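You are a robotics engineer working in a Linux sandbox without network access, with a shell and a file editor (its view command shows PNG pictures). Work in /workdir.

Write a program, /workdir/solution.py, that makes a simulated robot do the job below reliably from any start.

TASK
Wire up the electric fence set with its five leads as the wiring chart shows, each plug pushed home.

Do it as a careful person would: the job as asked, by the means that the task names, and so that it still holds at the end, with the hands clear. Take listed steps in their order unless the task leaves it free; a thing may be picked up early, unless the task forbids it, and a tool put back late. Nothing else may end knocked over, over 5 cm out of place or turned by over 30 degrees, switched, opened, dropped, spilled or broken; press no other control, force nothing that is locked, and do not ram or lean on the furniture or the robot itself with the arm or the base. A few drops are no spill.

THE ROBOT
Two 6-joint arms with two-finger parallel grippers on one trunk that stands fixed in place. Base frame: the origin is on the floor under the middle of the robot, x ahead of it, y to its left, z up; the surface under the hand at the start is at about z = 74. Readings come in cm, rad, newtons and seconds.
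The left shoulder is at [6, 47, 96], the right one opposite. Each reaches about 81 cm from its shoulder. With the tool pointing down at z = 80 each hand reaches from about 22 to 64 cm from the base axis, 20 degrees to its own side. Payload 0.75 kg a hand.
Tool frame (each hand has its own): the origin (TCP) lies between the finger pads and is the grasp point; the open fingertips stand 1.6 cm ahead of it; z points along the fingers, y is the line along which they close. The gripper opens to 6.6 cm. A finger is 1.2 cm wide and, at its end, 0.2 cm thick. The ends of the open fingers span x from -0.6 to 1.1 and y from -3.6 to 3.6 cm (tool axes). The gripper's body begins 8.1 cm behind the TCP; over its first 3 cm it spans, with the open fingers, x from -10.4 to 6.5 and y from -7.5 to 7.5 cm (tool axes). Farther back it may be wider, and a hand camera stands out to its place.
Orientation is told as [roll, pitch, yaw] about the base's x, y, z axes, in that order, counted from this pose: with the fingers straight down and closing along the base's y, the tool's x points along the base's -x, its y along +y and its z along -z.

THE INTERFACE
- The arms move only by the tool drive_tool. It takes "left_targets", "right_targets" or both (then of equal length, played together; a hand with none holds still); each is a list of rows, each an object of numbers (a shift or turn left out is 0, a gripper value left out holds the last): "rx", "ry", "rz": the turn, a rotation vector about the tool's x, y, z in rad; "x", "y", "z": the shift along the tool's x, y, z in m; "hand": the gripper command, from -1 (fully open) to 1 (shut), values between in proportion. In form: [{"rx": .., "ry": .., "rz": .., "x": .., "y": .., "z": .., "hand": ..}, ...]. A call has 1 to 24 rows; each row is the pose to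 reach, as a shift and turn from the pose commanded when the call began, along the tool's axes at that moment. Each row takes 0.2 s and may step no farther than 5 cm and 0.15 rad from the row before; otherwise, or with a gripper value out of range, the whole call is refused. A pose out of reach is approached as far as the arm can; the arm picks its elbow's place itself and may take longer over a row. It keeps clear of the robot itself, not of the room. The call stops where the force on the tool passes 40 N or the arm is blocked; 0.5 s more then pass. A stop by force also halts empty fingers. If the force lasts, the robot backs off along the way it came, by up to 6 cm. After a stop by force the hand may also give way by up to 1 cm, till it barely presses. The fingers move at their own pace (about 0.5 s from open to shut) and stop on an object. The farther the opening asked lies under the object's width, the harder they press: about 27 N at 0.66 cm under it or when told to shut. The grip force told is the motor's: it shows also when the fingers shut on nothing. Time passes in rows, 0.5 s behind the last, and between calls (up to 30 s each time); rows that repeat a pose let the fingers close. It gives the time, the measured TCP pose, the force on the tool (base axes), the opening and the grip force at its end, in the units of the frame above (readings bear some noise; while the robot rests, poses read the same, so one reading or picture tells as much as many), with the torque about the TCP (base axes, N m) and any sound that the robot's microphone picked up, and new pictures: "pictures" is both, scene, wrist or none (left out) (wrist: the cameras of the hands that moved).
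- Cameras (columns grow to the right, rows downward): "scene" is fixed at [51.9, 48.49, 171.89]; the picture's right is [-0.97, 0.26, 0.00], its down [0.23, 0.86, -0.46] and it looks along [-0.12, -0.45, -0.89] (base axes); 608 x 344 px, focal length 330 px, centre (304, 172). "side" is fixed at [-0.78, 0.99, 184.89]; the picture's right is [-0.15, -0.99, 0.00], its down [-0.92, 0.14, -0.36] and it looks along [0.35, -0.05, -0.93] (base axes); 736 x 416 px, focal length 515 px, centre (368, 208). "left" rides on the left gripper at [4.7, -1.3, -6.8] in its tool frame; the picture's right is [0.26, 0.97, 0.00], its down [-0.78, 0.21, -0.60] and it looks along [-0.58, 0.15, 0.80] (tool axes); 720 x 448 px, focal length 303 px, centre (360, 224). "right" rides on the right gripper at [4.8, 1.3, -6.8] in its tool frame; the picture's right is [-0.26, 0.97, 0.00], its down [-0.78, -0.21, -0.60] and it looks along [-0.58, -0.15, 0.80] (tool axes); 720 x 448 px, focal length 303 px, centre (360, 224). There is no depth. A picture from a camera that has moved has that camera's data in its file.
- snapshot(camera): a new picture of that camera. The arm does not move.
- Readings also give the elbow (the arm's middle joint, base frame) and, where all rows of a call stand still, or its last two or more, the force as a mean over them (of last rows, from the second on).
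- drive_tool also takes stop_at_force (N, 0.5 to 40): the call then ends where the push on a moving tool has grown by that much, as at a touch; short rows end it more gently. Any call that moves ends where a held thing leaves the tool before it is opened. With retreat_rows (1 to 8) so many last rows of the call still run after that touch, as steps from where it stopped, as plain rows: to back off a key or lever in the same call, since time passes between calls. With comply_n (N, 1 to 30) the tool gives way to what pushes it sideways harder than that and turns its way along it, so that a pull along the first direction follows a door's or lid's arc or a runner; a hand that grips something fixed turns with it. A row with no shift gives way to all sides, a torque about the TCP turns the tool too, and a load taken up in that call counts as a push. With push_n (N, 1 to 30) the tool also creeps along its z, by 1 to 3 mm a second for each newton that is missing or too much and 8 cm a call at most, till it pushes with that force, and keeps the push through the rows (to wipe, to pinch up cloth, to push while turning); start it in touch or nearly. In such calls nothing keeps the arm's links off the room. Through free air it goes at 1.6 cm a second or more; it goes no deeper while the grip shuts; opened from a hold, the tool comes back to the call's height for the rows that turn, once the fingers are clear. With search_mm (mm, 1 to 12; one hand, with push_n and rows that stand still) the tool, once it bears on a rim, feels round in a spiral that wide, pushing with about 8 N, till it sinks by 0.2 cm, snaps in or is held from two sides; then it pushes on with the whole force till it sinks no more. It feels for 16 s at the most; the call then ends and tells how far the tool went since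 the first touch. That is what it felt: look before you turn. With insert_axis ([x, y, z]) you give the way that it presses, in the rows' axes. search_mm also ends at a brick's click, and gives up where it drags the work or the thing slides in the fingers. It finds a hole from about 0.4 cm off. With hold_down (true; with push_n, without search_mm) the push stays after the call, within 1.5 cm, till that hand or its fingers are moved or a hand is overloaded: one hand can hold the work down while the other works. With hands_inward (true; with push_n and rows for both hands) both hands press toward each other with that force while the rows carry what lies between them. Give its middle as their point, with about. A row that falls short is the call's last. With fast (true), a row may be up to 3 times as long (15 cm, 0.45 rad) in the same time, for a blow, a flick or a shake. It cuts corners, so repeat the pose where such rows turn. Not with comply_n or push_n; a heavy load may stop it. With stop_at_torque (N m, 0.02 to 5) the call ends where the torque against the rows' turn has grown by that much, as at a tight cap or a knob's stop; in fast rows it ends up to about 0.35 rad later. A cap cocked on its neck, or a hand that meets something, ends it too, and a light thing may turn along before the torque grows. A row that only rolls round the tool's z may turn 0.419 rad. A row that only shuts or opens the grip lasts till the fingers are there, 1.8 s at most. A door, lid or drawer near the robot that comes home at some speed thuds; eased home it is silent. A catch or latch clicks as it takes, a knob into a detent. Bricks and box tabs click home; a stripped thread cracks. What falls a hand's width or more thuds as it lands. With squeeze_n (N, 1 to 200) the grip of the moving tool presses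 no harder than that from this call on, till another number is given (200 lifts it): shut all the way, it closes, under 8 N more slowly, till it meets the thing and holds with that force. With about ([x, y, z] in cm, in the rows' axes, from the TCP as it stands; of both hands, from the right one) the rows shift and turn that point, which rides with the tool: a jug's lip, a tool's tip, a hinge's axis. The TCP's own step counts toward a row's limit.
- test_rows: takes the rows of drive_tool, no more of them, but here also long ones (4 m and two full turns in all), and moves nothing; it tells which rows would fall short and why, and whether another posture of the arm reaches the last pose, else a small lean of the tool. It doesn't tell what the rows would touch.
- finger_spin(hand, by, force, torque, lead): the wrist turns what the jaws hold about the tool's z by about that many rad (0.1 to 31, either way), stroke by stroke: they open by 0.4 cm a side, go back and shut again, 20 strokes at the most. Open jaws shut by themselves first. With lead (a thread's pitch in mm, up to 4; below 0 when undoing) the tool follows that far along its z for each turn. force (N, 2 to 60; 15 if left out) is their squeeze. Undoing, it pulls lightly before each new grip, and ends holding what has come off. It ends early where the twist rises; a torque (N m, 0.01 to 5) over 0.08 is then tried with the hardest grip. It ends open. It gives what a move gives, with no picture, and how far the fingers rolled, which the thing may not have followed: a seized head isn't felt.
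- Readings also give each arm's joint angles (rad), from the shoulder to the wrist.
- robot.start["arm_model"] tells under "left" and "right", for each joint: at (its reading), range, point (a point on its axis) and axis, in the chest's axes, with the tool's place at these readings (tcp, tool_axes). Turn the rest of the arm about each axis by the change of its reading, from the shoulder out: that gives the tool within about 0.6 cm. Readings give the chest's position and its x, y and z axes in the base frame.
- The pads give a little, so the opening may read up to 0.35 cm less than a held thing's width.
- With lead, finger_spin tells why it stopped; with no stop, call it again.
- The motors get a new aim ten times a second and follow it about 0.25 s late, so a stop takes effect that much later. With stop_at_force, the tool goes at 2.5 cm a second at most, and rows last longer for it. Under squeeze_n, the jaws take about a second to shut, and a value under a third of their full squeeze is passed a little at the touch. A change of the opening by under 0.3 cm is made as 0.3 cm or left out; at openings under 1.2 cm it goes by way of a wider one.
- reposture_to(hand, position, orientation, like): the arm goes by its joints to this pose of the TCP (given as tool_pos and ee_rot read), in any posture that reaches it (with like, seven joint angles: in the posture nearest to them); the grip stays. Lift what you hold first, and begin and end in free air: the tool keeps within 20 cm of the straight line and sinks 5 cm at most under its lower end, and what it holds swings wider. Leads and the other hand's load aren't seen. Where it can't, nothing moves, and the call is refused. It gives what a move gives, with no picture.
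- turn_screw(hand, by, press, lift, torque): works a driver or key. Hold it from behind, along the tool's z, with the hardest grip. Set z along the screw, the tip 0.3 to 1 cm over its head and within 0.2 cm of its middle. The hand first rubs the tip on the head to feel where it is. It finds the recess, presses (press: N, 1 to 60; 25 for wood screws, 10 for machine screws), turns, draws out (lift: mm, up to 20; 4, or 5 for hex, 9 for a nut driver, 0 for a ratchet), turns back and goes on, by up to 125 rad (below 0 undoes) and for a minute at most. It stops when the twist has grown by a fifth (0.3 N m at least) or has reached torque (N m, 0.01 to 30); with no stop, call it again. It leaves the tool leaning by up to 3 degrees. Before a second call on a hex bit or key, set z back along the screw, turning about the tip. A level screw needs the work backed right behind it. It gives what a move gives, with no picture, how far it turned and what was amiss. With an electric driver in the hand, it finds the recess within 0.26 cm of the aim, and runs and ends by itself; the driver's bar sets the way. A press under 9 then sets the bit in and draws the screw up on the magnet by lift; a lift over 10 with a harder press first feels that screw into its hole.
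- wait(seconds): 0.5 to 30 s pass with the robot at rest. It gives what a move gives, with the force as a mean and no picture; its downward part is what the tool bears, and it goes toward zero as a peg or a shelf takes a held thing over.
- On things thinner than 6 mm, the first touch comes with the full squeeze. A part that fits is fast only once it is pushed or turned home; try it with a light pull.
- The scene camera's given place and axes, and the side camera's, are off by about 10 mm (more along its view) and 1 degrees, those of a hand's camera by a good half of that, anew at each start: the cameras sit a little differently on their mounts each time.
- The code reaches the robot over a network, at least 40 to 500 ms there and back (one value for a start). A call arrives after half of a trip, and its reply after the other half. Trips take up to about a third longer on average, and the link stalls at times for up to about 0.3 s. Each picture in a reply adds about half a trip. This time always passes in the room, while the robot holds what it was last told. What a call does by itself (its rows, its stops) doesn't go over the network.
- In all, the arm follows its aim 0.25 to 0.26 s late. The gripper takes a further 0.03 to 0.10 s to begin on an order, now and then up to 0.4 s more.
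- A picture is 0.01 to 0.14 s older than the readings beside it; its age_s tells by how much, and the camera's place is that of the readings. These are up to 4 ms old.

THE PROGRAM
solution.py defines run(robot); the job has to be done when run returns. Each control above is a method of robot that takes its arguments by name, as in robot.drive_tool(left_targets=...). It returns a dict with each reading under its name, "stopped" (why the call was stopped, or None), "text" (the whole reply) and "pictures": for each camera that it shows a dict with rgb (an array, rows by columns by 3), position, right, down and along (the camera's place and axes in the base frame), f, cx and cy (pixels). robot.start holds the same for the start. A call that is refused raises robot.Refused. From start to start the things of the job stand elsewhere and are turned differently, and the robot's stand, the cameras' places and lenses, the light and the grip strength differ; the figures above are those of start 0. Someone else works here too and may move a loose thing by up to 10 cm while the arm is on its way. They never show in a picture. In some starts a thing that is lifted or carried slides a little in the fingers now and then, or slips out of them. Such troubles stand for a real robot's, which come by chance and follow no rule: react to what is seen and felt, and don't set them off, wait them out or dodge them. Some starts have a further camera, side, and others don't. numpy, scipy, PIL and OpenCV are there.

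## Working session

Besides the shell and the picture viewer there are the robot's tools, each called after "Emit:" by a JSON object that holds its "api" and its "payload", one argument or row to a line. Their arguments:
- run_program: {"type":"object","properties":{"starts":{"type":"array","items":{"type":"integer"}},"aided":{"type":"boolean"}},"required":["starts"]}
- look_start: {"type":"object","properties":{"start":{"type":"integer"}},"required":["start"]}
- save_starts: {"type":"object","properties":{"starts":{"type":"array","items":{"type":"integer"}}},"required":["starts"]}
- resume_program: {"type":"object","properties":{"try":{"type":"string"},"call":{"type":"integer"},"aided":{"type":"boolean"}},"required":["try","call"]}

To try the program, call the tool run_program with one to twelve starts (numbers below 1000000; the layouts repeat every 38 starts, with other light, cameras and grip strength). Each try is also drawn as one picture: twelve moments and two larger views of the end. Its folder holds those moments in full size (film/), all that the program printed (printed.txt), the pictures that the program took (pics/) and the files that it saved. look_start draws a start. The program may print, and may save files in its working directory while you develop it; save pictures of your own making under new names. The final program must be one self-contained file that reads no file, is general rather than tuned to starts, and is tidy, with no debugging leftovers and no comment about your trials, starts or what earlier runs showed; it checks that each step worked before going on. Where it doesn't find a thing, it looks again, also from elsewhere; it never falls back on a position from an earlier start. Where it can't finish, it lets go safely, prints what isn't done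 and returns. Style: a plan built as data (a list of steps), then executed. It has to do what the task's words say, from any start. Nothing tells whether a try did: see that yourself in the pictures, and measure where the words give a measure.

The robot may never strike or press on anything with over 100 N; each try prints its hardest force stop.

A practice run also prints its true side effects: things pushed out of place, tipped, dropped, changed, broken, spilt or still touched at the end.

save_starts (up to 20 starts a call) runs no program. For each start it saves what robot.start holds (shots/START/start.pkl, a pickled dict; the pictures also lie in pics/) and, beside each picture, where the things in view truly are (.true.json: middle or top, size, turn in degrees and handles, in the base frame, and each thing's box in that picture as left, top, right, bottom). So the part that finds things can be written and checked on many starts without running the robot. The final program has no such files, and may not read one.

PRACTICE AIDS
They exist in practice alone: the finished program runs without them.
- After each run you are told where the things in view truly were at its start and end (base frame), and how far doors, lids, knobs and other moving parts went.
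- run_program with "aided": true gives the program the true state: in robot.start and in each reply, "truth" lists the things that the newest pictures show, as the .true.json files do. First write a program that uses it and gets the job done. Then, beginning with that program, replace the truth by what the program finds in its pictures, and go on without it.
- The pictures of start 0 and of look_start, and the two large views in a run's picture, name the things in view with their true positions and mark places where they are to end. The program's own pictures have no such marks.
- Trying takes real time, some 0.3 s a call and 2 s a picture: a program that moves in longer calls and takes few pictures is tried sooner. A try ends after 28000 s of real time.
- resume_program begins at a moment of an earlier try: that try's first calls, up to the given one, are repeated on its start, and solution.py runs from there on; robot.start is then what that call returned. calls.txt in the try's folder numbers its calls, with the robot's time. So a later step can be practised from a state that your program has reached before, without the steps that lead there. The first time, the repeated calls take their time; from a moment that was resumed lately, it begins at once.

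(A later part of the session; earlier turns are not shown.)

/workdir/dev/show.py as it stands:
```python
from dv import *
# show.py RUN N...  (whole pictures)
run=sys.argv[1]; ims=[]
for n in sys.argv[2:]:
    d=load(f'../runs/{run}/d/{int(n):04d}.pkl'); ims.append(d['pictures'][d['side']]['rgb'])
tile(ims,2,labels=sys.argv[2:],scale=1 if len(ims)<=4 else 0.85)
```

```bash
cd /workdir; cat > dev/sum.sh <<'EOF'
#!/bin/bash
# short summary of a run's log
for d in "$@"; do echo "== $d"; awk '/^  \[[0-9]+\]/{n=$1; if ($0 ~ /stopped|left the tool|thud/) print n, substr($0, index($0,"stopped"),110)} /^TROUBLE|^plug in|^The |^NOT|regrip|felt depth|CRASH|Error/{print n, $0}' $d/log.txt | sed "s/TROUBLE in the step '[^']*'/TROUBLE/" | grep -v "is home\." | cut -c1-140; done
EOF
dev/sum.sh runs/029_start{2,7,4,5}
```

```text
== runs/029_start2
[14] plug in green ELETRIFICADOR TERRA right [42.28 -6.27 74.9 ]
[48] plug in green TESTE TERRA right [ 41.57 -44.85  74.5 ]
[60] TROUBLE: the right arm stopped: out of reach.
[62] plug in green TESTE TERRA right [ 41.56 -44.82  74.58]
[128] plug in yellow REGULADOR SOL left [37.68 -2.37 74.52]
[164] plug in yellow PAINEL SOL left [42.11 29.37 74.43]
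[208] TROUBLE: the fingers did not close on the yellow plug alone.
[209] plug in yellow PAINEL SOL left [38.27 24.57 74.63]
[232] TROUBLE: the yellow plug has left the fingers.
[233] plug in yellow PAINEL SOL left [38.   24.19 74.65]
[281] TROUBLE: the fingers did not close on the yellow plug alone.
[282] plug in blue REGULADOR BAT left [33.66 -0.29 74.46]
[306] stopped in row 3 (left hand): it sank and bears again, or is held from two sides; the commanded pose is now th
[306]    felt depth 1.72
[314] plug in blue BATERIA 12 V left [37.3  21.93 74.54]
[366] plug in red ELETRIFICADOR CERCA right [ 30.6  -14.97  74.63]
[402] plug in red TESTE CERCA right [ 38.13 -38.19  74.69]
[482] plug in black ELETRIFICADOR 12 V right [ 27.5  -29.1   74.51]
[514] plug in black REGULADOR CARGA left [38.8   0.5  74.76]
[552] TROUBLE: the black plug has left the fingers.
[554] plug in black REGULADOR CARGA right [39.55 -9.12 74.61]
[624]    regrip at height 0.14
[632] plug in yellow PAINEL SOL left [39.85 27.43 73.98]
[665] stopped in row 3 (left hand): the force on the tool passed its limit at 40 N (the readings are from after the 
[700] TROUBLE: the yellow plug does not sit well in the fingers.
[701] plug in yellow PAINEL SOL left [34.73 21.92 74.53]
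== runs/029_start7
[14] plug in yellow PAINEL SOL left [50.99 26.76 74.68]
[60] stopped in row 3 (left hand): it sank and bears again, or is held from two sides; the commanded pose is now th
[60]    felt depth 1.06
[71] plug in yellow REGULADOR SOL right [51.36  1.   74.5 ]
[103] TROUBLE: the right arm stopped: out of reach.
[105] plug in yellow REGULADOR SOL left [45.22  8.68 74.64]
[146] stopped in row 12 (left hand): the force on the tool passed its limit at 40 N (the readings are from after the
[153]    regrip at height 0.31
[162] plug in green TESTE TERRA right [ 43.   -55.96  74.84]
[195] plug in green ELETRIFICADOR TERRA right [ 50.42 -24.36  74.69]
[231] TROUBLE: the green plug has left the fingers.
[232] plug in green ELETRIFICADOR TERRA right [ 44.05 -32.12  74.79]
[266] plug in blue BATERIA 12 V left [45.52 27.53 74.67]
[295] stopped in row 3 (left hand): it sank and bears again, or is held from two sides; the commanded pose is now th
[295]    felt depth 1.92
[304] plug in blue REGULADOR BAT right [44.17 -6.31 74.64]
[358] plug in red ELETRIFICADOR CERCA right [ 43.15 -18.98  74.74]
[362] TROUBLE: the right arm refused a move: row 1 steps farther than a row can; nothing moved.
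[363] plug in red TESTE CERCA right [ 38.25 -51.93  74.73]
[390] stopped in row 3 (right hand): it sank and bears again, or is held from two sides; the commanded pose is now t
[390]    felt depth 1.11
[394] stopped in row 12 (right hand): the force on the tool passed its limit at 40 N (the readings are from after th
[399]    regrip at height 0.14
[400] stopped in row 15 (right hand): the force on the tool passed its limit at 40 N (the readings are from after th
[405] plug in red ELETRIFICADOR CERCA right [ 47.17 -21.2   74.54]
[450] plug in black REGULADOR CARGA right [37.37 -8.37 74.62]
[483] plug in black ELETRIFICADOR 12 V right [ 52.18 -22.52  74.83]
[547] TROUBLE: the black plug has left the fingers.
[548] plug in black ELETRIFICADOR 12 V right [49.2  -6.78 74.64]
== runs/029_start4
[15] plug in green ELETRIFICADOR TERRA right [ 39.82 -17.19  74.59]
[62] stopped in row 12 (right hand): the force on the tool passed its limit at 41 N (the readings are from after th
[67] plug in green TESTE TERRA right [ 43.33 -48.36  74.55]
[72] TROUBLE: the green plug is no longer where it lay.
[73] plug in green TESTE TERRA right [ 43.29 -48.3   74.65]
[153] plug in yellow REGULADOR SOL left [39.87  1.02 74.62]
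[189] plug in yellow PAINEL SOL left [42.33 29.48 74.59]
[240] plug in blue REGULADOR BAT left [35.65 -3.75 74.36]
[275] plug in blue BATERIA 12 V left [39.32 23.6  74.43]
[320] TROUBLE: the plug has shifted in the fingers.
[321] plug in blue BATERIA 12 V left [41.41 25.13 74.63]
[348] TROUBLE: the fingers did not close on the blue plug alone.
[349] plug in blue BATERIA 12 V left [40.52 24.6  74.57]
[396] TROUBLE: the fingers did not close on the blue plug alone.
[398] plug in red ELETRIFICADOR CERCA right [ 33.61 -21.39  74.79]
[428] plug in red TESTE CERCA right [ 38.21 -38.9   74.54]
[487] plug in black REGULADOR CARGA right [ 37.42 -17.16  74.57]
[491] TROUBLE: the black plug does not show from close by.
[492] plug in black REGULADOR CARGA right [ 36.86 -18.07  74.47]
[548] TROUBLE: no loose black plug is in sight.
[557] TROUBLE: no loose black plug is in sight.
[566] TROUBLE: no loose black plug is in sight.
[568] plug in blue BATERIA 12 V left [37.32 22.51 74.2 ]
[648] TROUBLE: the blue plug does not sit well in the fingers.
[649] plug in blue BATERIA 12 V left [33.54 19.14 74.31]
[731] TROUBLE: the blue plug does not sit well in the fingers.
[732] plug in blue BATERIA 12 V left [38.35 23.44 74.53]
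[800] TROUBLE: the fingers did not close on the blue plug alone.
[810] TROUBLE: no loose black plug is in sight.
[819] TROUBLE: no loose black plug is in sight.
[828] TROUBLE: no loose black plug is in sight.
[828] NOT DONE: plug in one end of the blue lead
[828] NOT DONE: plug in one end of the black lead
== runs/029_start5
[15] plug in green ELETRIFICADOR TERRA right [ 40.83 -17.46  74.71]
[53] plug in green TESTE TERRA right [ 40.92 -52.61  74.64]
[92] TROUBLE: the green plug has left the fingers.
[93] plug in green TESTE TERRA right [ 41.18 -50.11  74.58]
[131] TROUBLE: the green plug has left the fingers.
[132] plug in green TESTE TERRA right [ 36.18 -49.77  74.46]
[158] TROUBLE: the green plug has left the fingers.
[160] plug in yellow PAINEL SOL left [36.46 30.77 74.49]
[192] plug in yellow REGULADOR SOL right [41.4   0.32 74.6 ]
[235] stopped in row 3 (right hand): it sank and bears again, or is held from two sides; the commanded pose is now t
[235]    felt depth 1.01
[246] plug in blue REGULADOR BAT left [33.42 -6.33 74.62]
[286] plug in blue BATERIA 12 V left [37.01 17.53 74.56]
[335] plug in red ELETRIFICADOR CERCA right [ 32.34 -18.76  74.57]
[371] plug in red TESTE CERCA right [ 37.25 -42.05  74.79]
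[408] TROUBLE: the red plug has left the fingers.
[409] plug in red TESTE CERCA right [ 33.93 -40.8   74.45]
[489] TROUBLE: the red plug does not sit well in the fingers.
[490] plug in red TESTE CERCA right [ 31.02 -31.48  74.61]
[527] TROUBLE: the red plug has left the fingers.
[528] plug in black REGULADOR CARGA right [27.63 -7.49 74.71]
[565] plug in black ELETRIFICADOR 12 V right [ 41.94 -22.97  74.95]
[596] plug in green TESTE TERRA right [ 36.44 -49.89  74.35]
[618] TROUBLE: the green plug has left the fingers.
[619] plug in green TESTE TERRA right [ 36.5  -49.84  74.33]
[687] TROUBLE: the green plug does not sit well in the fingers.
[688] plug in green TESTE TERRA right [ 32.93 -42.55  74.35]
[734] plug in red TESTE CERCA right [ 31.85 -36.16  74.45]
```

```bash
cd /workdir && dev/sum.sh runs/029_start{9,12,20,27}
```

```text
== runs/029_start9
[12] TROUBLE: the left arm refused a move: row 1 steps farther than a row can; nothing moved.
[24] TROUBLE: the left arm refused a move: row 1 steps farther than a row can; nothing moved.
[36] TROUBLE: the left arm refused a move: row 1 steps farther than a row can; nothing moved.
[50] plug in yellow PAINEL SOL left [39.61 31.96 74.62]
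[87] plug in yellow REGULADOR SOL left [39.59  4.65 74.62]
[138] TROUBLE: the fingers did not close on the yellow plug alone.
[139] plug in yellow REGULADOR SOL left [34.8   9.84 74.45]
[161] TROUBLE: the yellow plug has left the fingers.
[163] plug in yellow REGULADOR SOL right [34.29 10.81 74.29]
[233] plug in green TESTE TERRA right [ 38.07 -46.8   74.71]
[238] TROUBLE: the green plug is no longer where it lay.
[239] plug in green ELETRIFICADOR TERRA right [ 38.36 -13.29  74.76]
[276] plug in green TESTE TERRA right [ 41.21 -43.24  74.51]
[281] TROUBLE: the green plug is no longer where it lay.
[282] plug in green TESTE TERRA right [ 41.22 -43.22  74.57]
[287] TROUBLE: the green plug is no longer where it lay.
[288] plug in green TESTE TERRA right [ 41.18 -43.22  74.55]
[293] TROUBLE: the green plug lies out of the gripper's way.
[294] plug in red ELETRIFICADOR CERCA right [ 33.05 -22.68  74.55]
[329] plug in red TESTE CERCA right [ 39.29 -39.05  74.57]
[377] TROUBLE: the socket does not show.
[378] plug in red TESTE CERCA right [ 41.05 -38.24  74.63]
[386] TROUBLE: the red plug is no longer where it lay.
[389] plug in red TESTE CERCA right [ 41.24 -38.28  74.87]
[469] stopped in row 7 (right hand): the force on the tool passed its limit at 42 N (the readings are from after the
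[475]    regrip at height 0.16
[483] plug in blue BATERIA 12 V left [32.79 24.34 74.51]
[520] plug in blue REGULADOR BAT left [30.35  0.58 74.63]
[553] TROUBLE: the fingers did not close on the blue plug alone.
[555] plug in blue REGULADOR BAT right [29.71  1.05 74.54]
[560] TROUBLE: the blue plug is no longer where it lay.
[562] plug in blue REGULADOR BAT left [29.7   1.02 74.49]
[592] plug in black REGULADOR CARGA right [25.07  7.69 74.75]
[613] TROUBLE: the socket does not show.
[625] plug in black ELETRIFICADOR 12 V right [ 40.14 -16.38  74.9 ]
[666] TROUBLE: no loose black plug is in sight.
[675] TROUBLE: no loose black plug is in sight.
[684] TROUBLE: no loose black plug is in sight.
[685] plug in green TESTE TERRA right [ 37.63 -45.09  74.43]
[711] TROUBLE: the green plug has left the fingers.
[712] plug in green TESTE TERRA right [ 38.23 -43.93  74.42]
[738] TROUBLE: the green plug has left the fingers.
[739] plug in green TESTE TERRA right [ 37.65 -42.69  74.59]
[763] TROUBLE: the green plug has left the fingers.
[772] TROUBLE: no loose black plug is in sight.
[781] TROUBLE: no loose black plug is in sight.
[790] TROUBLE: no loose black plug is in sight.
[790] NOT DONE: plug in one end of the green lead
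[790] NOT DONE: plug in one end of the black lead
== runs/029_start12
[14] plug in yellow PAINEL SOL left [39.26 33.3  74.61]
[47] plug in yellow REGULADOR SOL left [41.73  5.07 74.69]
[108] TROUBLE: the fingers did not close on the yellow plug alone.
[109] plug in yellow REGULADOR SOL left [30.1  18.76 74.64]
[143] plug in green TESTE TERRA right [ 36.62 -45.25  74.8 ]
[177] plug in green ELETRIFICADOR TERRA right [ 41.62 -18.53  74.7 ]
[241] plug in red TESTE CERCA right [ 40.77 -48.31  74.67]
[273] plug in red ELETRIFICADOR CERCA right [ 41.78 -22.95  74.67]
[331] TROUBLE: the fingers did not close on the red plug alone.
[332] plug in red ELETRIFICADOR CERCA right [ 32.15 -27.19  74.59]
[372] TROUBLE: the red plug has left the fingers.
[374] plug in red ELETRIFICADOR CERCA right [ 28.63 -29.11  74.51]
[445] TROUBLE: the red plug does not sit well in the fingers.
[447] plug in blue REGULADOR BAT left [33.12 -4.31 74.71]
[473] stopped in row 3 (left hand): it sank and bears again, or is held from two sides; the commanded pose is now th
[473]    felt depth 1.01
[483] plug in blue BATERIA 12 V left [39.09 21.61 74.7 ]
[523] TROUBLE: the fingers did not close on the blue plug alone.
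[524] plug in blue BATERIA 12 V left [35.43 19.29 74.54]
[592] TROUBLE: the blue plug does not sit well in the fingers.
[593] plug in blue BATERIA 12 V left [36.69 18.6  74.34]
[596] stopped in row 4 (left hand): the arm was blocked; the commanded pose is now the measured one stops so far: 1 
[599] TROUBLE: the left arm stopped: stopped in row 4 (left hand): the arm was blocked; the commanded pose is now the measured one.
[601] plug in black REGULADOR CARGA right [27.6   1.68 74.75]
[605] TROUBLE: the black plug does not show from close by.
[607] plug in black REGULADOR CARGA left [27.64  1.73 74.63]
[661] plug in black ELETRIFICADOR 12 V right [ 37.92 -15.77  74.5 ]
[699] TROUBLE: the black plug has left the fingers.
[700] plug in black ELETRIFICADOR 12 V right [ 36.02 -13.51  74.53]
[771] TROUBLE: the black plug does not sit well in the fingers.
[772] plug in black ELETRIFICADOR 12 V right [ 40.45 -10.43  74.59]
[808] plug in red ELETRIFICADOR CERCA right [ 30.12 -35.18  74.77]
[840] plug in blue BATERIA 12 V left [36.17 19.86 74.53]
== runs/029_start20
[13] plug in yellow PAINEL SOL left [40.19 27.04 74.5 ]
[47] plug in yellow REGULADOR SOL left [43.26  0.17 74.84]
[82] plug in green TESTE TERRA right [ 36.22 -49.56  74.61]
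[112] plug in green ELETRIFICADOR TERRA right [ 41.54 -24.18  74.59]
[135] TROUBLE: the green plug has left the fingers.
[136] plug in green ELETRIFICADOR TERRA right [ 37.27 -29.59  74.64]
[177] TROUBLE: the plug has shifted in the fingers.
[178] plug in green ELETRIFICADOR TERRA right [ 36.99 -29.03  74.58]
[200] TROUBLE: the green plug has left the fingers.
[201] plug in red ELETRIFICADOR CERCA right [ 33.65 -21.32  74.52]
[231] plug in red TESTE CERCA right [ 37.74 -44.9   74.64]
[271] stopped in row 5 (right hand): the held thing left the tool; the commanded pose is now the measured one stoppe
[274] TROUBLE: the right arm stopped: stopped in row 5 (right hand): the held thing left the tool; the commanded pose is now the measured on
[275] plug in red TESTE CERCA right [ 32.81 -42.27  74.66]
[336] plug in black ELETRIFICADOR 12 V right [ 28.98 -19.41  74.62]
[368] plug in black REGULADOR CARGA right [39.48 -4.82 74.81]
[406] TROUBLE: the black plug has left the fingers.
[407] plug in black REGULADOR CARGA right [ 37.29 -18.51  74.3 ]
[455]    regrip at height 0.00
[463] plug in blue REGULADOR BAT left [32.99 -5.39 74.66]
[513] plug in blue BATERIA 12 V left [40.14 15.96 74.43]
[549] TROUBLE: the plug has shifted in the fingers.
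[550] plug in blue BATERIA 12 V left [39.65 18.23 74.74]
[609]    regrip at height 0.00
[617] plug in green ELETRIFICADOR TERRA right [ 37.76 -29.34  74.68]
[652] TROUBLE: the green plug has left the fingers.
[653] plug in green ELETRIFICADOR TERRA right [ 32.28 -35.41  74.55]
[674] TROUBLE: the green plug has left the fingers.
[675] plug in green ELETRIFICADOR TERRA right [ 32.88 -35.49  74.69]
[698] TROUBLE: the green plug has left the fingers.
[698] NOT DONE: plug in one end of the green lead
== runs/029_start27
[12] TROUBLE: the left arm refused a move: row 1 steps farther than a row can; nothing moved.
[24] TROUBLE: the left arm refused a move: row 1 steps farther than a row can; nothing moved.
[36] TROUBLE: the left arm refused a move: row 1 steps farther than a row can; nothing moved.
[50] plug in yellow REGULADOR SOL left [40.64 -3.23 74.63]
[87] plug in yellow PAINEL SOL left [40.99 30.74 74.35]
[154] plug in green ELETRIFICADOR TERRA right [ 34.85 -17.11  74.79]
[188] plug in green TESTE TERRA right [ 41.17 -45.58  74.35]
[228] TROUBLE: the plug has shifted in the fingers.
[229] plug in green TESTE TERRA right [ 39.71 -47.03  74.64]
[295] TROUBLE: the green plug does not sit well in the fingers.
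[296] plug in green TESTE TERRA right [ 33.99 -40.65  74.4 ]
[337] TROUBLE: the plug has shifted in the fingers.
[338] plug in red TESTE CERCA right [ 27.83 -46.31  74.52]
[340] TROUBLE: the right arm refused a move: row 1 steps farther than a row can; nothing moved.
[341] plug in red ELETRIFICADOR CERCA right [ 31.33 -13.13  74.68]
[372] plug in red TESTE CERCA right [ 37.68 -38.08  74.87]
[438] stopped in row 3 (right hand): it sank and bears again, or is held from two sides; the commanded pose is now t
[438]    felt depth 1.80
[459] plug in blue REGULADOR BAT left [32.37 -3.45 74.62]
[492] plug in blue BATERIA 12 V left [34.63 19.42 74.64]
[521] TROUBLE: the fingers did not close on the blue plug alone.
[522] plug in blue BATERIA 12 V left [35.17 20.75 74.23]
[580] TROUBLE: the plug has shifted in the fingers.
[581] plug in blue BATERIA 12 V left [39.69 24.58 74.73]
[640] TROUBLE: the fingers did not close on the blue plug alone.
[642] plug in black ELETRIFICADOR 12 V right [ 28.89 -25.16  74.31]
[673] plug in black REGULADOR CARGA right [39.86 -1.13 74.92]
[729] TROUBLE: the black plug has left the fingers.
[730] plug in black REGULADOR CARGA right [ 39.6  -13.77  74.61]
[781] plug in green TESTE TERRA right [ 40.5  -48.66  74.55]
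[841] plug in blue BATERIA 12 V left [32.41 18.93 74.41]
[881] stopped in row 3 (left hand): it sank and bears again, or is held from two sides; the commanded pose is now th
[881]    felt depth 1.01
[892]    regrip at height 0.00
```

```bash
cd /workdir && cat > dev/lg.sh <<'EOF'
#!/bin/bash
# lg.sh RUN from to
awk -v a=$2 -v b=$3 '/^  \[[0-9]+\]/{n=substr($1,2,length($1)-2)+0} n>=a && n<=b' /workdir/runs/$1/log.txt | grep -v "candidate\|^     wide" | sed 's/ q=\[[^]]*\]//; s/stops so far.*//; s/np.float64//g; s/array//g' | cut -c1-${4:-200}
EOF
chmod +x dev/lg.sh; dev/lg.sh 029_start5 53 158 | grep -v "n=1 "
```

```text
  [53] t=96 r n=19 p=[ 33.51 -39.87 104.25] e=[ 0.07 -0.01 -0.53] F=[ 0  1 -3] w=1.25 PIC  
found green [(([ 40.92, -52.61,  74.64]), ([-0.5 , -0.86, -0.09]), (0.87))] expected []
   truth [('gre', [50.0, -30.7, 80.5], -103.0, 1), ('gre', [40.0, -53.3, 74.7], 147.0, 82)]
plug in green TESTE TERRA right [ 40.92 -52.61  74.64]
  [54] t=99 r n=10 p=[ 42.71 -61.74  85.13] e=[-0.04  0.24  0.21] F=[-6  4  1] w=1.25 PIC  
   size up [ 39.99 -52.92  74.34] [-0.45 -0.89 -0.02] -> [-0.48 -0.87 -0.13] planes 0.72
   sized [ 40.   -52.52  73.88] [-0.47 -0.87 -0.13] 0.63
   truth [('gre', [50.0, -30.7, 80.5], -103.0, 1), ('gre', [40.0, -53.3, 74.7], 147.0, 82)]
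grasp [80.  5.] cost 3.8
  [55] t=102 r n=12 p=[ 40.07 -51.94  79.81] e=[ 0.1  -0.16 -0.54] F=[ 6 -1 -4] w=2.77 PIC  
   refind [ 40.53 -52.24  74.88] [-0.44 -0.88 -0.2 ] moved [0.54 0.28 1.  ] 0.66 2
  [56] t=104 r n=3 p=[ 40.13 -52.06  77.59] e=[0.45 0.08 0.7 ] F=[1 0 3] w=2.77 PIC  
   refind [ 40.44 -52.36  74.93] [-0.44 -0.88 -0.19] moved [-0.09 -0.12  0.05] 0.66 2
  [57] t=106 r n=2 p=[ 40.45 -52.12  76.55] e=[-0.06 -0.09  0.51] F=[-6  1  3] w=2.77   
   sunk, miss [-0.01 -0.06  0.03] up -0.03 Fz 2.5
  [62] t=110 r n=4 p=[ 40.65 -52.09  75.97] e=[ 0.07 -0.05  0.05] F=[1 0 0] w=1.25   
  [63] t=112 r n=4 p=[ 40.7  -52.08  79.51] e=[-0.51  0.04 -0.77] F=[ 0  0 -5] w=1.25   
   held [1.6  0.09 1.18] back 1.36 depth 1.06 angle 84.9 skew 0.8 tip [4.58 0.13 1.45] 0.68
spot [ 41.75 -52.08  74.69] [ 0.5  -0.87  0.  ] cost 3.0
  [65] t=116 r n=11 p=[ 39.49 -48.1   78.46] e=[0.71 0.1  0.73] F=[1 1 2] w=1.25   
  [66] t=117 r n=2 p=[ 39.4  -48.14  78.46] e=[0.52 0.16 0.62] F=[3 0 2] w=1.32   
  [67] t=118 r n=5 p=[ 40.73 -50.07  76.36] e=[0.08 0.13 0.54] F=[-5 -1  3] w=1.32   
  [68] t=119 r n=2 p=[ 40.79 -50.27  75.43] e=[ 0.16 -0.07  0.61] F=[-3  0  6] w=1.32   
   sunk, miss [ 0.41 -0.12 -0.2 ] up 0.41 Fz 10.6
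  [73] t=124 r n=3 p=[ 40.74 -50.19  75.21] e=[-0.1   0.09  0.05] F=[1 0 7] w=1.85 PIC  
   caged [ 41.28 -51.63  74.48] [ 0.29 -0.96 -0.04] off [0.39 0.54 0.47] 0.36
  [74] t=126 r n=3 p=[ 40.46 -50.61  75.29] e=[-0.45  0.34  0.  ] F=[-4  0  5] w=2.05   
   sunk, miss [-0.18  0.42 -0.25] up 0.09 Fz 12.2
  [77] t=129 r n=4 p=[ 40.65 -50.61  75.35] e=[0.12 0.   0.08] F=[-2  0  0] w=1.25   
  [78] t=130 r n=4 p=[ 40.83 -50.54  78.8 ] e=[ 0.28  0.13 -0.54] F=[ 6  2 -4] w=1.25   
   held [2.21 0.01 3.24] back 2.65 depth 1.47 angle 47.9 skew -3.0 tip [ 4.43 -0.15  5.25] 0.48
spot [ 41.75 -47.55  74.69] [ 0.5  -0.87  0.  ] cost 2.7
  [80] t=133 r n=4 p=[ 39.38 -43.77  78.26] e=[ 0.57 -0.02  0.52] F=[1 1 1] w=1.25   
  [81] t=134 r n=2 p=[ 39.34 -43.73  78.22] e=[0.54 0.32 0.57] F=[2 2 2] w=1.29   
  [82] t=136 r n=5 p=[ 40.65 -45.41  76.29] e=[-0.02  0.27  0.46] F=[-4  0  3] w=1.29   
  [83] t=136 r n=2 p=[ 40.69 -45.69  75.43] e=[ 0.04 -0.01  0.61] F=[-5 -2  4] w=1.29   
   sunk, miss [ 0.27 -0.13 -0.33] up 0.43 Fz 13.9
  [89] t=142 r n=3 p=[ 40.76 -45.57  75.22] e=[0.   0.01 0.04] F=[0 2 5] w=2.01 PIC  
   caged [ 41.3  -46.95  74.45] [ 0.28 -0.96  0.03] off [-0.3   0.57 -0.12] 0.20
  [91] t=144 r n=3 p=[ 40.84 -45.5   75.23] e=[0.08 0.07 0.01] F=[0 2 6] w=2.81   
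  [92] t=146 r n=4 p=[ 39.58 -43.98  79.11] e=[-0.16 -0.08 -0.94] F=[ 4  1 -4] w=2.81   
TROUBLE in the step 'plug in one end of the green lead': the green plug has left the fingers.
  [93] t=150 r n=19 p=[ 33.55 -39.78 104.24] e=[ 0.11  0.08 -0.54] F=[ 1  0 -3] w=1.32 PIC  
found green [(([ 41.18, -50.11,  74.58]), ([-0.09, -1.  , -0.03]), (0.89))] expected [([ 40.92, -52.61,  74.64])]
   truth [('gre', [50.0, -30.7, 80.5], -103.0, 0), ('gre', [40.7, -50.9, 74.7], 175.0, 90)]
plug in green TESTE TERRA right [ 41.18 -50.11  74.58]
  [94] t=154 r n=11 p=[ 34.08 -41.53  83.55] e=[0.28 0.16 0.42] F=[2 1 3] w=1.32 PIC  
   size up [ 40.32 -48.31  74.44] [-0.03 -1.   -0.04] -> [-0.11 -0.99  0.02] planes 0.86
   sized [ 40.91 -48.81  73.94] [-0.11 -0.99  0.02] 0.54
   truth [('gre', [50.0, -30.7, 80.5], -103.0, 0), ('gre', [40.7, -50.9, 74.7], 175.0, 90)]
grasp [90.  5.] cost 4.7
  [95] t=159 r n=19 p=[ 40.45 -48.07  79.8 ] e=[-0.23  0.33  0.25] F=[-5  0  2] w=2.81 PIC  
   refind [ 40.88 -49.73  74.34] [-0.03 -1.   -0.  ] moved [-0.02 -0.92  0.4 ] 0.50 2
  [96] t=161 r n=3 p=[ 40.73 -49.3   77.3 ] e=[0.01 0.16 0.56] F=[-5  1  2] w=2.81 PIC  
   refind [ 40.75 -49.85  74.68] [-0.03 -1.   -0.  ] moved [-0.13 -0.12  0.34] 0.50 2
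  [97] t=162 r n=2 p=[ 40.7  -49.69  76.48] e=[ 0.75 -0.12  0.88] F=[2 1 3] w=2.81   
   sunk, miss [ 0.03 -0.07 -0.02] up 0.02 Fz 4.2
  [103] t=168 r n=4 p=[ 40.83 -49.56  75.85] e=[ 0.1  -0.03  0.05] F=[0 0 0] w=1.25   
  [104] t=169 r n=4 p=[ 40.81 -49.66  79.22] e=[-0.58 -0.06 -0.94] F=[-2  0 -4] w=1.25   
   held [1.58 0.16 1.09] back 1.33 depth 1.14 angle 91.9 skew 1.3 tip [4.56 0.22 0.99] 0.60
spot [ 41.75 -49.63  74.69] [ 0.5  -0.87  0.  ] cost 3.0
  [106] t=172 r n=8 p=[ 39.46 -45.68  78.32] e=[0.67 0.12 0.58] F=[2 1 3] w=1.25   
  [107] t=174 r n=2 p=[ 39.38 -45.7   78.28] e=[0.51 0.23 0.57] F=[ 2 -1  2] w=1.32   
  [108] t=175 r n=5 p=[ 40.63 -47.59  76.34] e=[-0.03  0.17  0.51] F=[-4  0  4] w=1.32   
  [109] t=176 r n=2 p=[ 40.83 -47.85  75.53] e=[ 0.19 -0.09  0.71] F=[-4 -2  5] w=1.35   
   sunk, miss [ 0.41  0.01 -0.24] up 0.44 Fz 10.0
  [114] t=181 r n=3 p=[ 40.54 -47.66  75.19] e=[-0.18  0.21  0.  ] F=[ 1 -2  3] w=2.05 PIC  
   caged [ 40.95 -49.01  74.35] [ 0.34 -0.94  0.03] off [0.3  0.55 0.43] 0.40
  [115] t=182 r n=2 p=[ 40.23 -47.94  75.26] e=[-0.29  0.34  0.14] F=[-4 -2  2] w=2.01   
   sunk, miss [-0.05  0.18 -0.27] up 0.18 Fz 13.7
  [118] t=185 r n=4 p=[ 40.52 -48.05  75.2 ] e=[ 0.13 -0.06  0.03] F=[-1  2  4] w=1.25   
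  [119] t=186 r n=4 p=[ 40.56 -48.15  78.43] e=[ 0.13 -0.15 -0.77] F=[ 5  0 -6] w=1.25   
   held [1.43 0.07 2.75] back 1.40 depth 1.99 angle 57.1 skew -0.5 tip [3.94 0.05 4.37] 0.26
spot [ 37.25 -48.17  74.69] [ 0.17 -0.98  0.  ] cost 2.7
  [121] t=189 r n=4 p=[ 36.4  -43.27  78.37] e=[0.05 0.21 0.43] F=[-4 -3  2] w=1.25   
  [122] t=191 r n=2 p=[ 36.37 -43.26  78.38] e=[ 0.01 -0.06  0.36] F=[-3 -2  2] w=1.32   
  [123] t=192 r n=5 p=[ 36.87 -46.    76.24] e=[0.59 0.33 0.5 ] F=[3 1 2] w=1.32   
  [124] t=194 r n=2 p=[ 36.96 -46.08  75.4 ] e=[ 0.06 -0.03  0.54] F=[-4 -1  3] w=1.32   
   sunk, miss [ 0.36 -0.07 -0.31] up 0.47 Fz 10.3
  [128] t=197 r n=3 p=[ 37.01 -46.08  75.21] e=[ 0.06 -0.01 -0.01] F=[1 3 2] w=2.05 PIC  
   caged [ 37.23 -46.07  74.47] [-0.08 -1.   -0.06] off [-0.83  0.1  -0.46] 0.30
  [130] t=199 r n=3 p=[ 37.11 -46.05  75.24] e=[0.1  0.03 0.03] F=[3 2 2] w=2.81   
  [131] t=201 r n=4 p=[ 36.76 -44.17  79.53] e=[-0.47 -0.28 -0.72] F=[-1 -1 -4] w=2.84   
TROUBLE in the step 'plug in one end of the green lead': the green plug has left the fingers.
  [132] t=204 r n=16 p=[ 33.4  -40.11 104.06] e=[-0.04 -0.25 -0.72] F=[ 1  1 -4] w=1.32 PIC  
found green [(([ 36.18, -49.77,  74.46]), ([-0.61, -0.79,  0.01]), (1.05))] expected [([ 41.18, -50.11,  74.58])]
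   truth [('gre', [50.0, -30.7, 80.5], -103.0, 0), ('gre', [35.2, -50.3, 74.7], 142.0, 90)]
plug in green TESTE TERRA right [ 36.18 -49.77  74.46]
  [133] t=207 r n=8 p=[ 40.48 -54.59  86.99] e=[-0.26  0.24  0.31] F=[-7  3  1] w=1.32 PIC  
   size up [ 35.6  -49.96  74.3 ] [-0.62 -0.78 -0.08] -> [-0.61 -0.79 -0.02] planes 0.80
   sized [ 35.56 -49.96  74.22] [-0.61 -0.79 -0.02] 0.59
   truth [('gre', [50.0, -30.7, 80.5], -103.0, 0), ('gre', [35.2, -50.3, 74.7], 142.0, 90)]
grasp [80.  0.] cost 3.6
  [134] t=210 r n=9 p=[ 36.28 -49.03  80.18] e=[ 0.03  0.02 -0.37] F=[ 6  0 -3] w=2.84 PIC  
   refind [ 35.9  -49.38  74.63] [-0.6  -0.8  -0.01] moved [0.34 0.58 0.41] 0.63 2
  [135] t=212 r n=3 p=[ 36.1  -49.06  77.25] e=[0.54 0.05 0.54] F=[1 0 2] w=2.84 PIC  
   refind [ 35.9  -49.37  74.6 ] [-0.6 -0.8 -0. ] moved [-0.    0.01 -0.03] 0.61 2
  [136] t=213 r n=2 p=[ 36.28 -49.14  76.22] e=[-0.01 -0.26  0.53] F=[-4 -2  2] w=2.84   
   sunk, miss [ 0.05  0.06 -0.04] up 0.04 Fz 10.7
  [143] t=219 r n=4 p=[ 36.11 -48.93  75.61] e=[-0.03  0.02  0.02] F=[ 0 -1  0] w=1.25   
  [144] t=221 r n=4 p=[ 36.05 -48.99  79.05] e=[-0.63 -0.12 -0.76] F=[-1  0 -4] w=1.25   
   held [1.54 0.08 1.19] back 1.30 depth 1.05 angle 83.8 skew 1.0 tip [4.51 0.13 1.51] 0.66
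spot [ 37.25 -48.99  74.69] [ 0.17 -0.98  0.  ] cost 2.6
  [146] t=224 r n=9 p=[ 36.38 -44.5   78.35] e=[0.54 0.15 0.53] F=[2 0 3] w=1.25   
  [147] t=226 r n=2 p=[ 36.4  -44.52  78.32] e=[0.61 0.28 0.5 ] F=[3 1 2] w=1.32   
  [148] t=227 r n=5 p=[ 36.93 -46.74  76.22] e=[0.66 0.4  0.48] F=[3 1 2] w=1.32   
  [149] t=228 r n=2 p=[ 36.98 -46.96  75.44] e=[ 0.09 -0.1   0.58] F=[-4 -2  6] w=1.35   
   sunk, miss [ 0.36 -0.16 -0.26] up 0.43 Fz 15.6
  [155] t=233 r n=3 p=[ 37.09 -46.81  75.19] e=[0.05 0.09 0.01] F=[-3 -4  9] w=2.05 PIC  
   caged [ 37.02 -48.19  74.68] [ 0.04 -1.    0.01] off [0.49 0.47 0.2 ] 0.29
  [157] t=236 r n=3 p=[ 37.22 -46.75  75.21] e=[0.13 0.06 0.02] F=[ 1 -4  7] w=2.74   
  [158] t=237 r n=4 p=[ 36.81 -44.57  79.16] e=[-0.54  0.   -1.04] F=[-1 -1 -4] w=2.74   
TROUBLE in the step 'plug in one end of the green lead': the green plug has left the fingers.
```

```bash
cd /workdir/dev && python show.py 029_start5 64 73 79 89 114 120
```

```text
(no output)
```

View /workdir/dev/t.png

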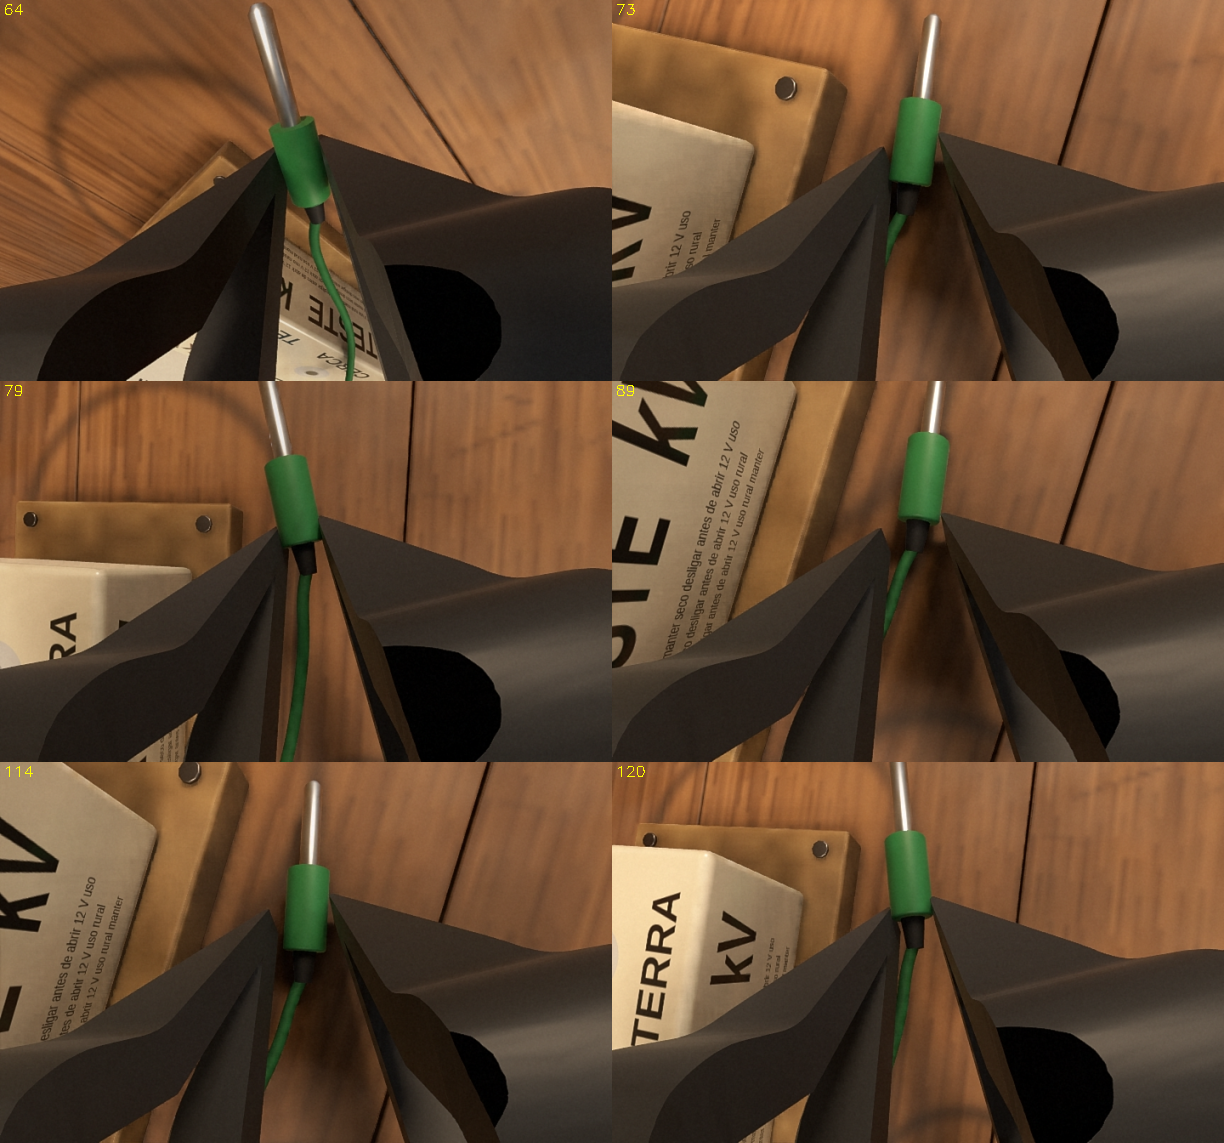

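```bash
cd /workdir && for r in runs/024_start*; do echo $r; grep -E "^   held|^spot|^plug in|sunk" $r/log.txt | awk '/^   held/{h=$0; sub(/.*back/,"back",h); sub(/skew.*\]/,"",h); if(s){print "   ",last," -> ",h, " |",k}; last=h; s=0} /^spot/{s=1} /^plug in/{s=0} /sunk/{k=$0; sub(/.*up/,"up",k)}'; done
```

```text
runs/024_start0
    back 1.02 depth 1.07 angle 84.8  0.53  ->  back 1.15 depth 0.91 angle 63.0  0.79  | up 0.40 Fz 13.1
    back 1.08 depth 1.06 angle 79.5  0.47  ->  back 1.17 depth 0.84 angle 67.2  0.76  | up 0.50 Fz 11.2
    back 1.17 depth 0.84 angle 67.2  0.76  ->  back 1.10 depth 0.83 angle 66.9  0.77  | up 0.50 Fz 12.6
    back 1.08 depth 1.09 angle 87.2  0.53  ->  back 1.09 depth 1.09 angle 58.6  0.78  | up 0.71 Fz 10.7
    back 1.06 depth 1.59 angle 60.6  0.82  ->  back 1.14 depth 1.53 angle 51.4  0.65  | up 0.58 Fz 12.4
    back 1.14 depth 1.53 angle 51.4  0.65  ->  back 1.05 depth 1.90 angle 51.7  0.75  | up 0.54 Fz 9.9
    back 1.22 depth 1.02 angle 89.4  0.62  ->  back 1.27 depth 0.93 angle 66.1  0.80  | up 0.32 Fz 11.5
    back 1.27 depth 0.93 angle 66.1  0.80  ->  back 1.25 depth 0.92 angle 65.9  0.81  | up 0.33 Fz 12.3
    back 1.06 depth 1.01 angle 85.4  0.61  ->  back 1.03 depth 1.01 angle 61.5  0.82  | up 0.68 Fz 13.1
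runs/024_start2
    back 1.45 depth 0.96 angle 99.5  0.53  ->  back 1.48 depth 0.89 angle 58.8  0.23  | up 0.39 Fz 15.6
    back 1.48 depth 0.89 angle 58.8  0.23  ->  back 1.52 depth 0.91 angle 67.5  0.31  | up 0.37 Fz 15.5
    back 1.22 depth 1.14 angle 78.7  0.51  ->  back 1.39 depth 0.84 angle 64.7  0.64  | up 0.92 Fz 11.5
    back 1.39 depth 0.84 angle 64.7  0.64  ->  back 1.30 depth 1.01 angle 67.8  0.73  | up 0.90 Fz 12.8
    back 1.10 depth 1.23 angle 77.7  0.58  ->  back 1.12 depth 1.10 angle 62.1  0.81  | up 0.59 Fz 14.1
    back 1.10 depth 1.16 angle 110.7  0.45  ->  back 1.51 depth 0.91 angle 64.0  0.71  | up 1.21 Fz 11.9
    back 1.51 depth 0.91 angle 64.0  0.71  ->  back 1.51 depth 0.91 angle 64.0  0.72  | up 1.25 Fz 12.5
    back 0.82 depth 1.10 angle 82.4  0.65  ->  back 0.73 depth 1.00 angle 63.2  0.73  | up 0.91 Fz 11.2
    back 1.04 depth 0.95 angle 81.8  0.49  ->  back 1.01 depth 0.97 angle 66.4  0.74  | up 0.55 Fz 11.3
    back 1.01 depth 0.97 angle 66.4  0.74  ->  back 1.03 depth 0.97 angle 65.7  0.73  | up 0.57 Fz 13.3
    back 1.43 depth 1.20 angle 85.6  0.60  ->  back 1.40 depth 1.15 angle 68.4  0.73  | up 0.58 Fz 11.4
    back 1.40 depth 1.15 angle 68.4  0.73  ->  back 1.43 depth 1.13 angle 66.5  0.74  | up 0.55 Fz 12.2
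    back 1.14 depth 1.11 angle 86.3  0.58  ->  back 1.17 depth 1.10 angle 66.2  0.71  | up 0.57 Fz 9.9
    back 1.17 depth 1.10 angle 66.2  0.71  ->  back 1.20 depth 1.07 angle 66.1  0.74  | up 0.56 Fz 11.2
    back 1.31 depth 1.00 angle 83.1  0.53  ->  back 1.39 depth 0.96 angle 44.1  0.29  | up 0.39 Fz 10.7
    back 1.39 depth 0.96 angle 44.1  0.29  ->  back 1.37 depth 0.88 angle 48.3  0.26  | up 0.39 Fz 12.6
    back 1.20 depth 1.12 angle 82.7  0.57  ->  back 1.43 depth 0.85 angle 65.2  0.60  | up 0.41 Fz 14.9
    back 1.43 depth 0.85 angle 65.2  0.60  ->  back 1.36 depth 0.88 angle 65.1  0.67  | up 0.44 Fz 12.3
    back 1.10 depth 1.04 angle 81.3  0.40  ->  back 1.38 depth 0.86 angle 60.5  0.63  | up 0.67 Fz 12.0
runs/024_start35
    back 1.25 depth 1.01 angle 86.8  0.43  ->  back 1.29 depth 0.96 angle 59.9  0.28  | up 0.63 Fz 15.1
    back 1.29 depth 0.96 angle 59.9  0.28  ->  back 1.34 depth 0.90 angle 56.0  0.25  | up 0.65 Fz 10.1
    back 1.12 depth 1.49 angle 86.4  0.39  ->  back 1.32 depth 1.11 angle 53.8  0.72  | up 0.89 Fz 11.4
    back 1.26 depth 1.05 angle 86.8  0.58  ->  back 1.23 depth 0.96 angle 65.1  0.79  | up 0.44 Fz 14.1
    back 1.23 depth 0.96 angle 65.1  0.79  ->  back 1.22 depth 1.18 angle 65.5  0.75  | up 0.51 Fz 13.4
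    back 1.19 depth 1.03 angle 87.0  0.67  ->  back 1.18 depth 1.01 angle 62.9  0.83  | up 0.73 Fz 10.5
    back 1.16 depth 0.96 angle 84.5  0.60  ->  back 1.20 depth 0.86 angle 60.8  0.77  | up 0.99 Fz 12.0
    back 0.72 depth 1.00 angle 80.6  0.52  ->  back 0.79 depth 1.02 angle 59.7  0.57  | up 1.47 Fz 10.6
    back 1.30 depth 1.36 angle 94.0  0.56  ->  back 1.36 depth 1.16 angle 57.4  0.77  | up 0.80 Fz 14.1
    back 0.85 depth 1.49 angle 59.4  0.73  ->  back 0.89 depth 1.33 angle 55.0  0.73  | up 1.68 Fz 21.2
runs/024_start7
    back 1.63 depth 1.28 angle 118.2  0.46  ->  back 1.83 depth 0.96 angle 68.0  0.76  | up 0.20 Fz 10.0
    back 1.83 depth 0.96 angle 68.0  0.76  ->  back 1.87 depth 0.96 angle 67.1  0.69  | up 0.26 Fz 9.6
    back 1.24 depth 1.43 angle 109.2  0.51  ->  back 1.44 depth 1.31 angle 54.1  0.71  | up 0.37 Fz 8.3
    back 0.68 depth 1.50 angle 60.2  0.67  ->  back 0.69 depth 1.46 angle 54.0  0.65  | up 0.93 Fz 10.1
    back 0.69 depth 1.46 angle 54.0  0.65  ->  back 0.67 depth 1.47 angle 54.3  0.61  | up 0.93 Fz 10.6
    back 1.11 depth 0.95 angle 88.5  0.54  ->  back 1.41 depth 0.51 angle 55.8  0.75  | up 0.85 Fz 12.8
    back 1.23 depth 1.04 angle 103.1  0.35  ->  back 1.16 depth 0.91 angle 68.8  0.71  | up 0.68 Fz 12.0
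    back 1.16 depth 0.91 angle 68.8  0.71  ->  back 1.09 depth 0.95 angle 71.0  0.70  | up 0.65 Fz 11.1
    back 0.91 depth 1.49 angle 59.2  0.72  ->  back 1.01 depth 1.34 angle 51.3  0.69  | up 0.64 Fz 10.7
    back 1.87 depth 0.89 angle 88.9  0.60  ->  back 1.70 depth 1.18 angle 70.4  0.58  | up 1.05 Fz 12.0
    back 1.70 depth 1.18 angle 70.4  0.58  ->  back 1.64 depth 1.20 angle 71.7  0.57  | up 1.04 Fz 10.2
    back 1.33 depth 2.10 angle 63.6  0.59  ->  back 1.64 depth 1.47 angle 53.5  0.68  | up 1.09 Fz 11.8
    back 1.64 depth 1.47 angle 53.5  0.68  ->  back 1.71 depth 1.42 angle 53.4  0.70  | up 1.06 Fz 9.9
```

```bash
cd /workdir && for r in runs/029_start*; do grep -E "^   held|^grasp|^plug in|sunk|^spot" $r/log.txt | awk '/^grasp/{g=$0; f=1} /^   held/{h=$0; sub(/.*back/,"back",h); sub(/skew.*\]/,"",h); if(f){print g," -> ",h, " |",k}; f=0} /^plug in/{f=0} /sunk/{k=$0; sub(/.*up/,"up",k)}'; done | sort -k2,3 | awk '{print}' | cut -c1-120 > /tmp/g.txt; grep -c . /tmp/g.txt; awk '{print $2}' /tmp/g.txt | sort | uniq -c; grep -E "\[ ?(55|60)" /tmp/g.txt | awk 'NR%3==0'; grep -vE "\[ ?(55|60)" /tmp/g.txt | awk 'NR%3==0'
```

```text
129
      8 [
      5 [100.
      4 [110.
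      4 [120.
     18 [55.
     34 [60.
     43 [80.
     13 [90.
grasp [55.  0.] cost 0.9  ->  back 1.31 depth 1.06 angle 54.4  0.75  | up 0.11 Fz 11.1
grasp [55.  0.] cost 1.2  ->  back 1.11 depth 1.34 angle 54.5  0.69  | up 0.31 Fz 10.3
grasp [55.  0.] cost 1.2  ->  back 1.29 depth 1.18 angle 53.7  0.84  | up 0.12 Fz 11.9
grasp [55.  0.] cost 1.5  ->  back 1.19 depth 1.23 angle 56.0  0.67  | up 0.35 Fz 11.2
grasp [55.  0.] cost 1.9  ->  back 1.19 depth 1.20 angle 55.4  0.62  | up 0.13 Fz 11.2
grasp [55. 45.] cost 1.6  ->  back 1.10 depth 1.50 angle 47.6  0.60  | up 0.00 Fz 6.8
grasp [60.  0.] cost 1.2  ->  back 0.59 depth 1.15 angle 62.1  0.82  | up 0.11 Fz 10.6
grasp [60.  0.] cost 1.3  ->  back 1.40 depth 1.10 angle 57.9  0.61  | up 0.29 Fz 15.0
grasp [60.  0.] cost 1.5  ->  back 1.34 depth 1.20 angle 61.0  0.81  | up -0.04 Fz 5.9
grasp [60.  0.] cost 1.8  ->  back 1.11 depth 1.24 angle 61.7  0.74  | up 0.09 Fz 9.8
grasp [60.  0.] cost 3.6  ->  back 1.17 depth 1.30 angle 60.9  0.71  | up 0.21 Fz 11.2
grasp [60.  5.] cost 2.3  ->  back 0.98 depth 1.29 angle 62.7  0.84  | up 0.08 Fz 13.1
grasp [60. -5.] cost 2.1  ->  back 1.03 depth 1.44 angle 60.0  0.70  | up 0.19 Fz 13.9
grasp [60. -5.] cost 2.6  ->  back 1.20 depth 1.30 angle 60.2  0.79  | up 0.05 Fz 9.7
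grasp [60. -5.] cost 3.0  ->  back 1.05 depth 1.39 angle 59.4  0.79  | up 0.10 Fz 10.1
grasp [60. 15.] cost 0.9  ->  back 1.38 depth 1.27 angle 59.9  0.70  | up 0.04 Fz 8.8
grasp [60. 30.] cost 1.4  ->  back 1.57 depth 0.97 angle 60.4  0.61  | up -0.00 Fz 2.4
grasp [ 80. -15.] cost 3.3  ->  back 1.41 depth 1.18 angle 87.2  0.68  | up 0.09 Fz 11.7
grasp [ 90. -10.] cost 4.3  ->  back 1.35 depth 1.32 angle 90.6  0.65  | up 0.01 Fz 2.6
grasp [100.   0.] cost 3.7  ->  back 1.48 depth 0.97 angle 102.8  0.56  | up 0.18 Fz 10.9
grasp [100. -10.] cost 8.2  ->  back 1.61 depth 1.41 angle 101.3  0.57  | up 0.02 Fz 2.3
grasp [110.   0.] cost 4.3  ->  back 1.64 depth 1.16 angle 109.4  0.57  | up 0.30 Fz 10.7
grasp [120.   0.] cost 4.4  ->  back 1.68 depth 1.13 angle 117.9  0.59  | up 0.06 Fz 11.3
grasp [120.   0.] cost 7.3  ->  back 1.35 depth 1.07 angle 117.8  0.53  | up -0.06 Fz 2.2
grasp [80.  0.] cost 3.0  ->  back 1.29 depth 1.02 angle 85.0  0.64  | up 0.02 Fz 2.1
grasp [80.  0.] cost 3.0  ->  back 1.37 depth 1.06 angle 88.0  0.60  | up -0.01 Fz 2.3
grasp [80.  0.] cost 3.0  ->  back 1.39 depth 1.09 angle 82.5  0.72  | up 0.06 Fz 12.4
grasp [80.  0.] cost 3.0  ->  back 1.43 depth 0.95 angle 81.6  0.65  | up 0.08 Fz 10.5
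grasp [80.  0.] cost 3.0  ->  back 1.48 depth 1.06 angle 82.8  0.66  | up 0.07 Fz 10.0
grasp [80.  0.] cost 3.0  ->  back 1.53 depth 0.88 angle 86.9  0.68  | up 0.00 Fz 2.9
grasp [80.  0.] cost 3.0  ->  back 1.56 depth 0.95 angle 81.6  0.67  | up 0.01 Fz 2.5
grasp [80.  0.] cost 3.0  ->  back 1.68 depth 0.89 angle 95.6  0.56  | up 0.06 Fz 10.6
grasp [80.  0.] cost 3.2  ->  back 1.25 depth 1.15 angle 77.8  0.69  | up 0.04 Fz 1.8
grasp [80.  0.] cost 3.2  ->  back 1.43 depth 0.97 angle 85.3  0.65  | up 0.01 Fz 7.5
grasp [80.  0.] cost 3.2  ->  back 1.64 depth 0.93 angle 74.8  0.62  | up -0.01 Fz 2.4
grasp [80.  0.] cost 3.6  ->  back 1.33 depth 1.02 angle 81.6  0.69  | up -0.01 Fz 5.4
grasp [80.  0.] cost 3.6  ->  back 1.54 depth 1.01 angle 79.7  0.61  | up 0.03 Fz 13.4
grasp [80. -5.] cost 3.2  ->  back 1.47 depth 1.27 angle 88.3  0.57  | up 0.24 Fz 11.4
grasp [90.  0.] cost 3.3  ->  back 1.40 depth 0.99 angle 91.6  0.64  | up -0.07 Fz 11.3
grasp [90.  0.] cost 3.4  ->  back 1.46 depth 1.15 angle 95.6  0.62  | up 0.24 Fz 16.7
grasp [90.  5.] cost 3.7  ->  back 1.41 depth 0.82 angle 93.2  0.47  | up 0.03 Fz 2.3
grasp [90.  5.] cost 4.7  ->  back 1.33 depth 1.14 angle 91.9  0.60  | up 0.02 Fz 4.2
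```

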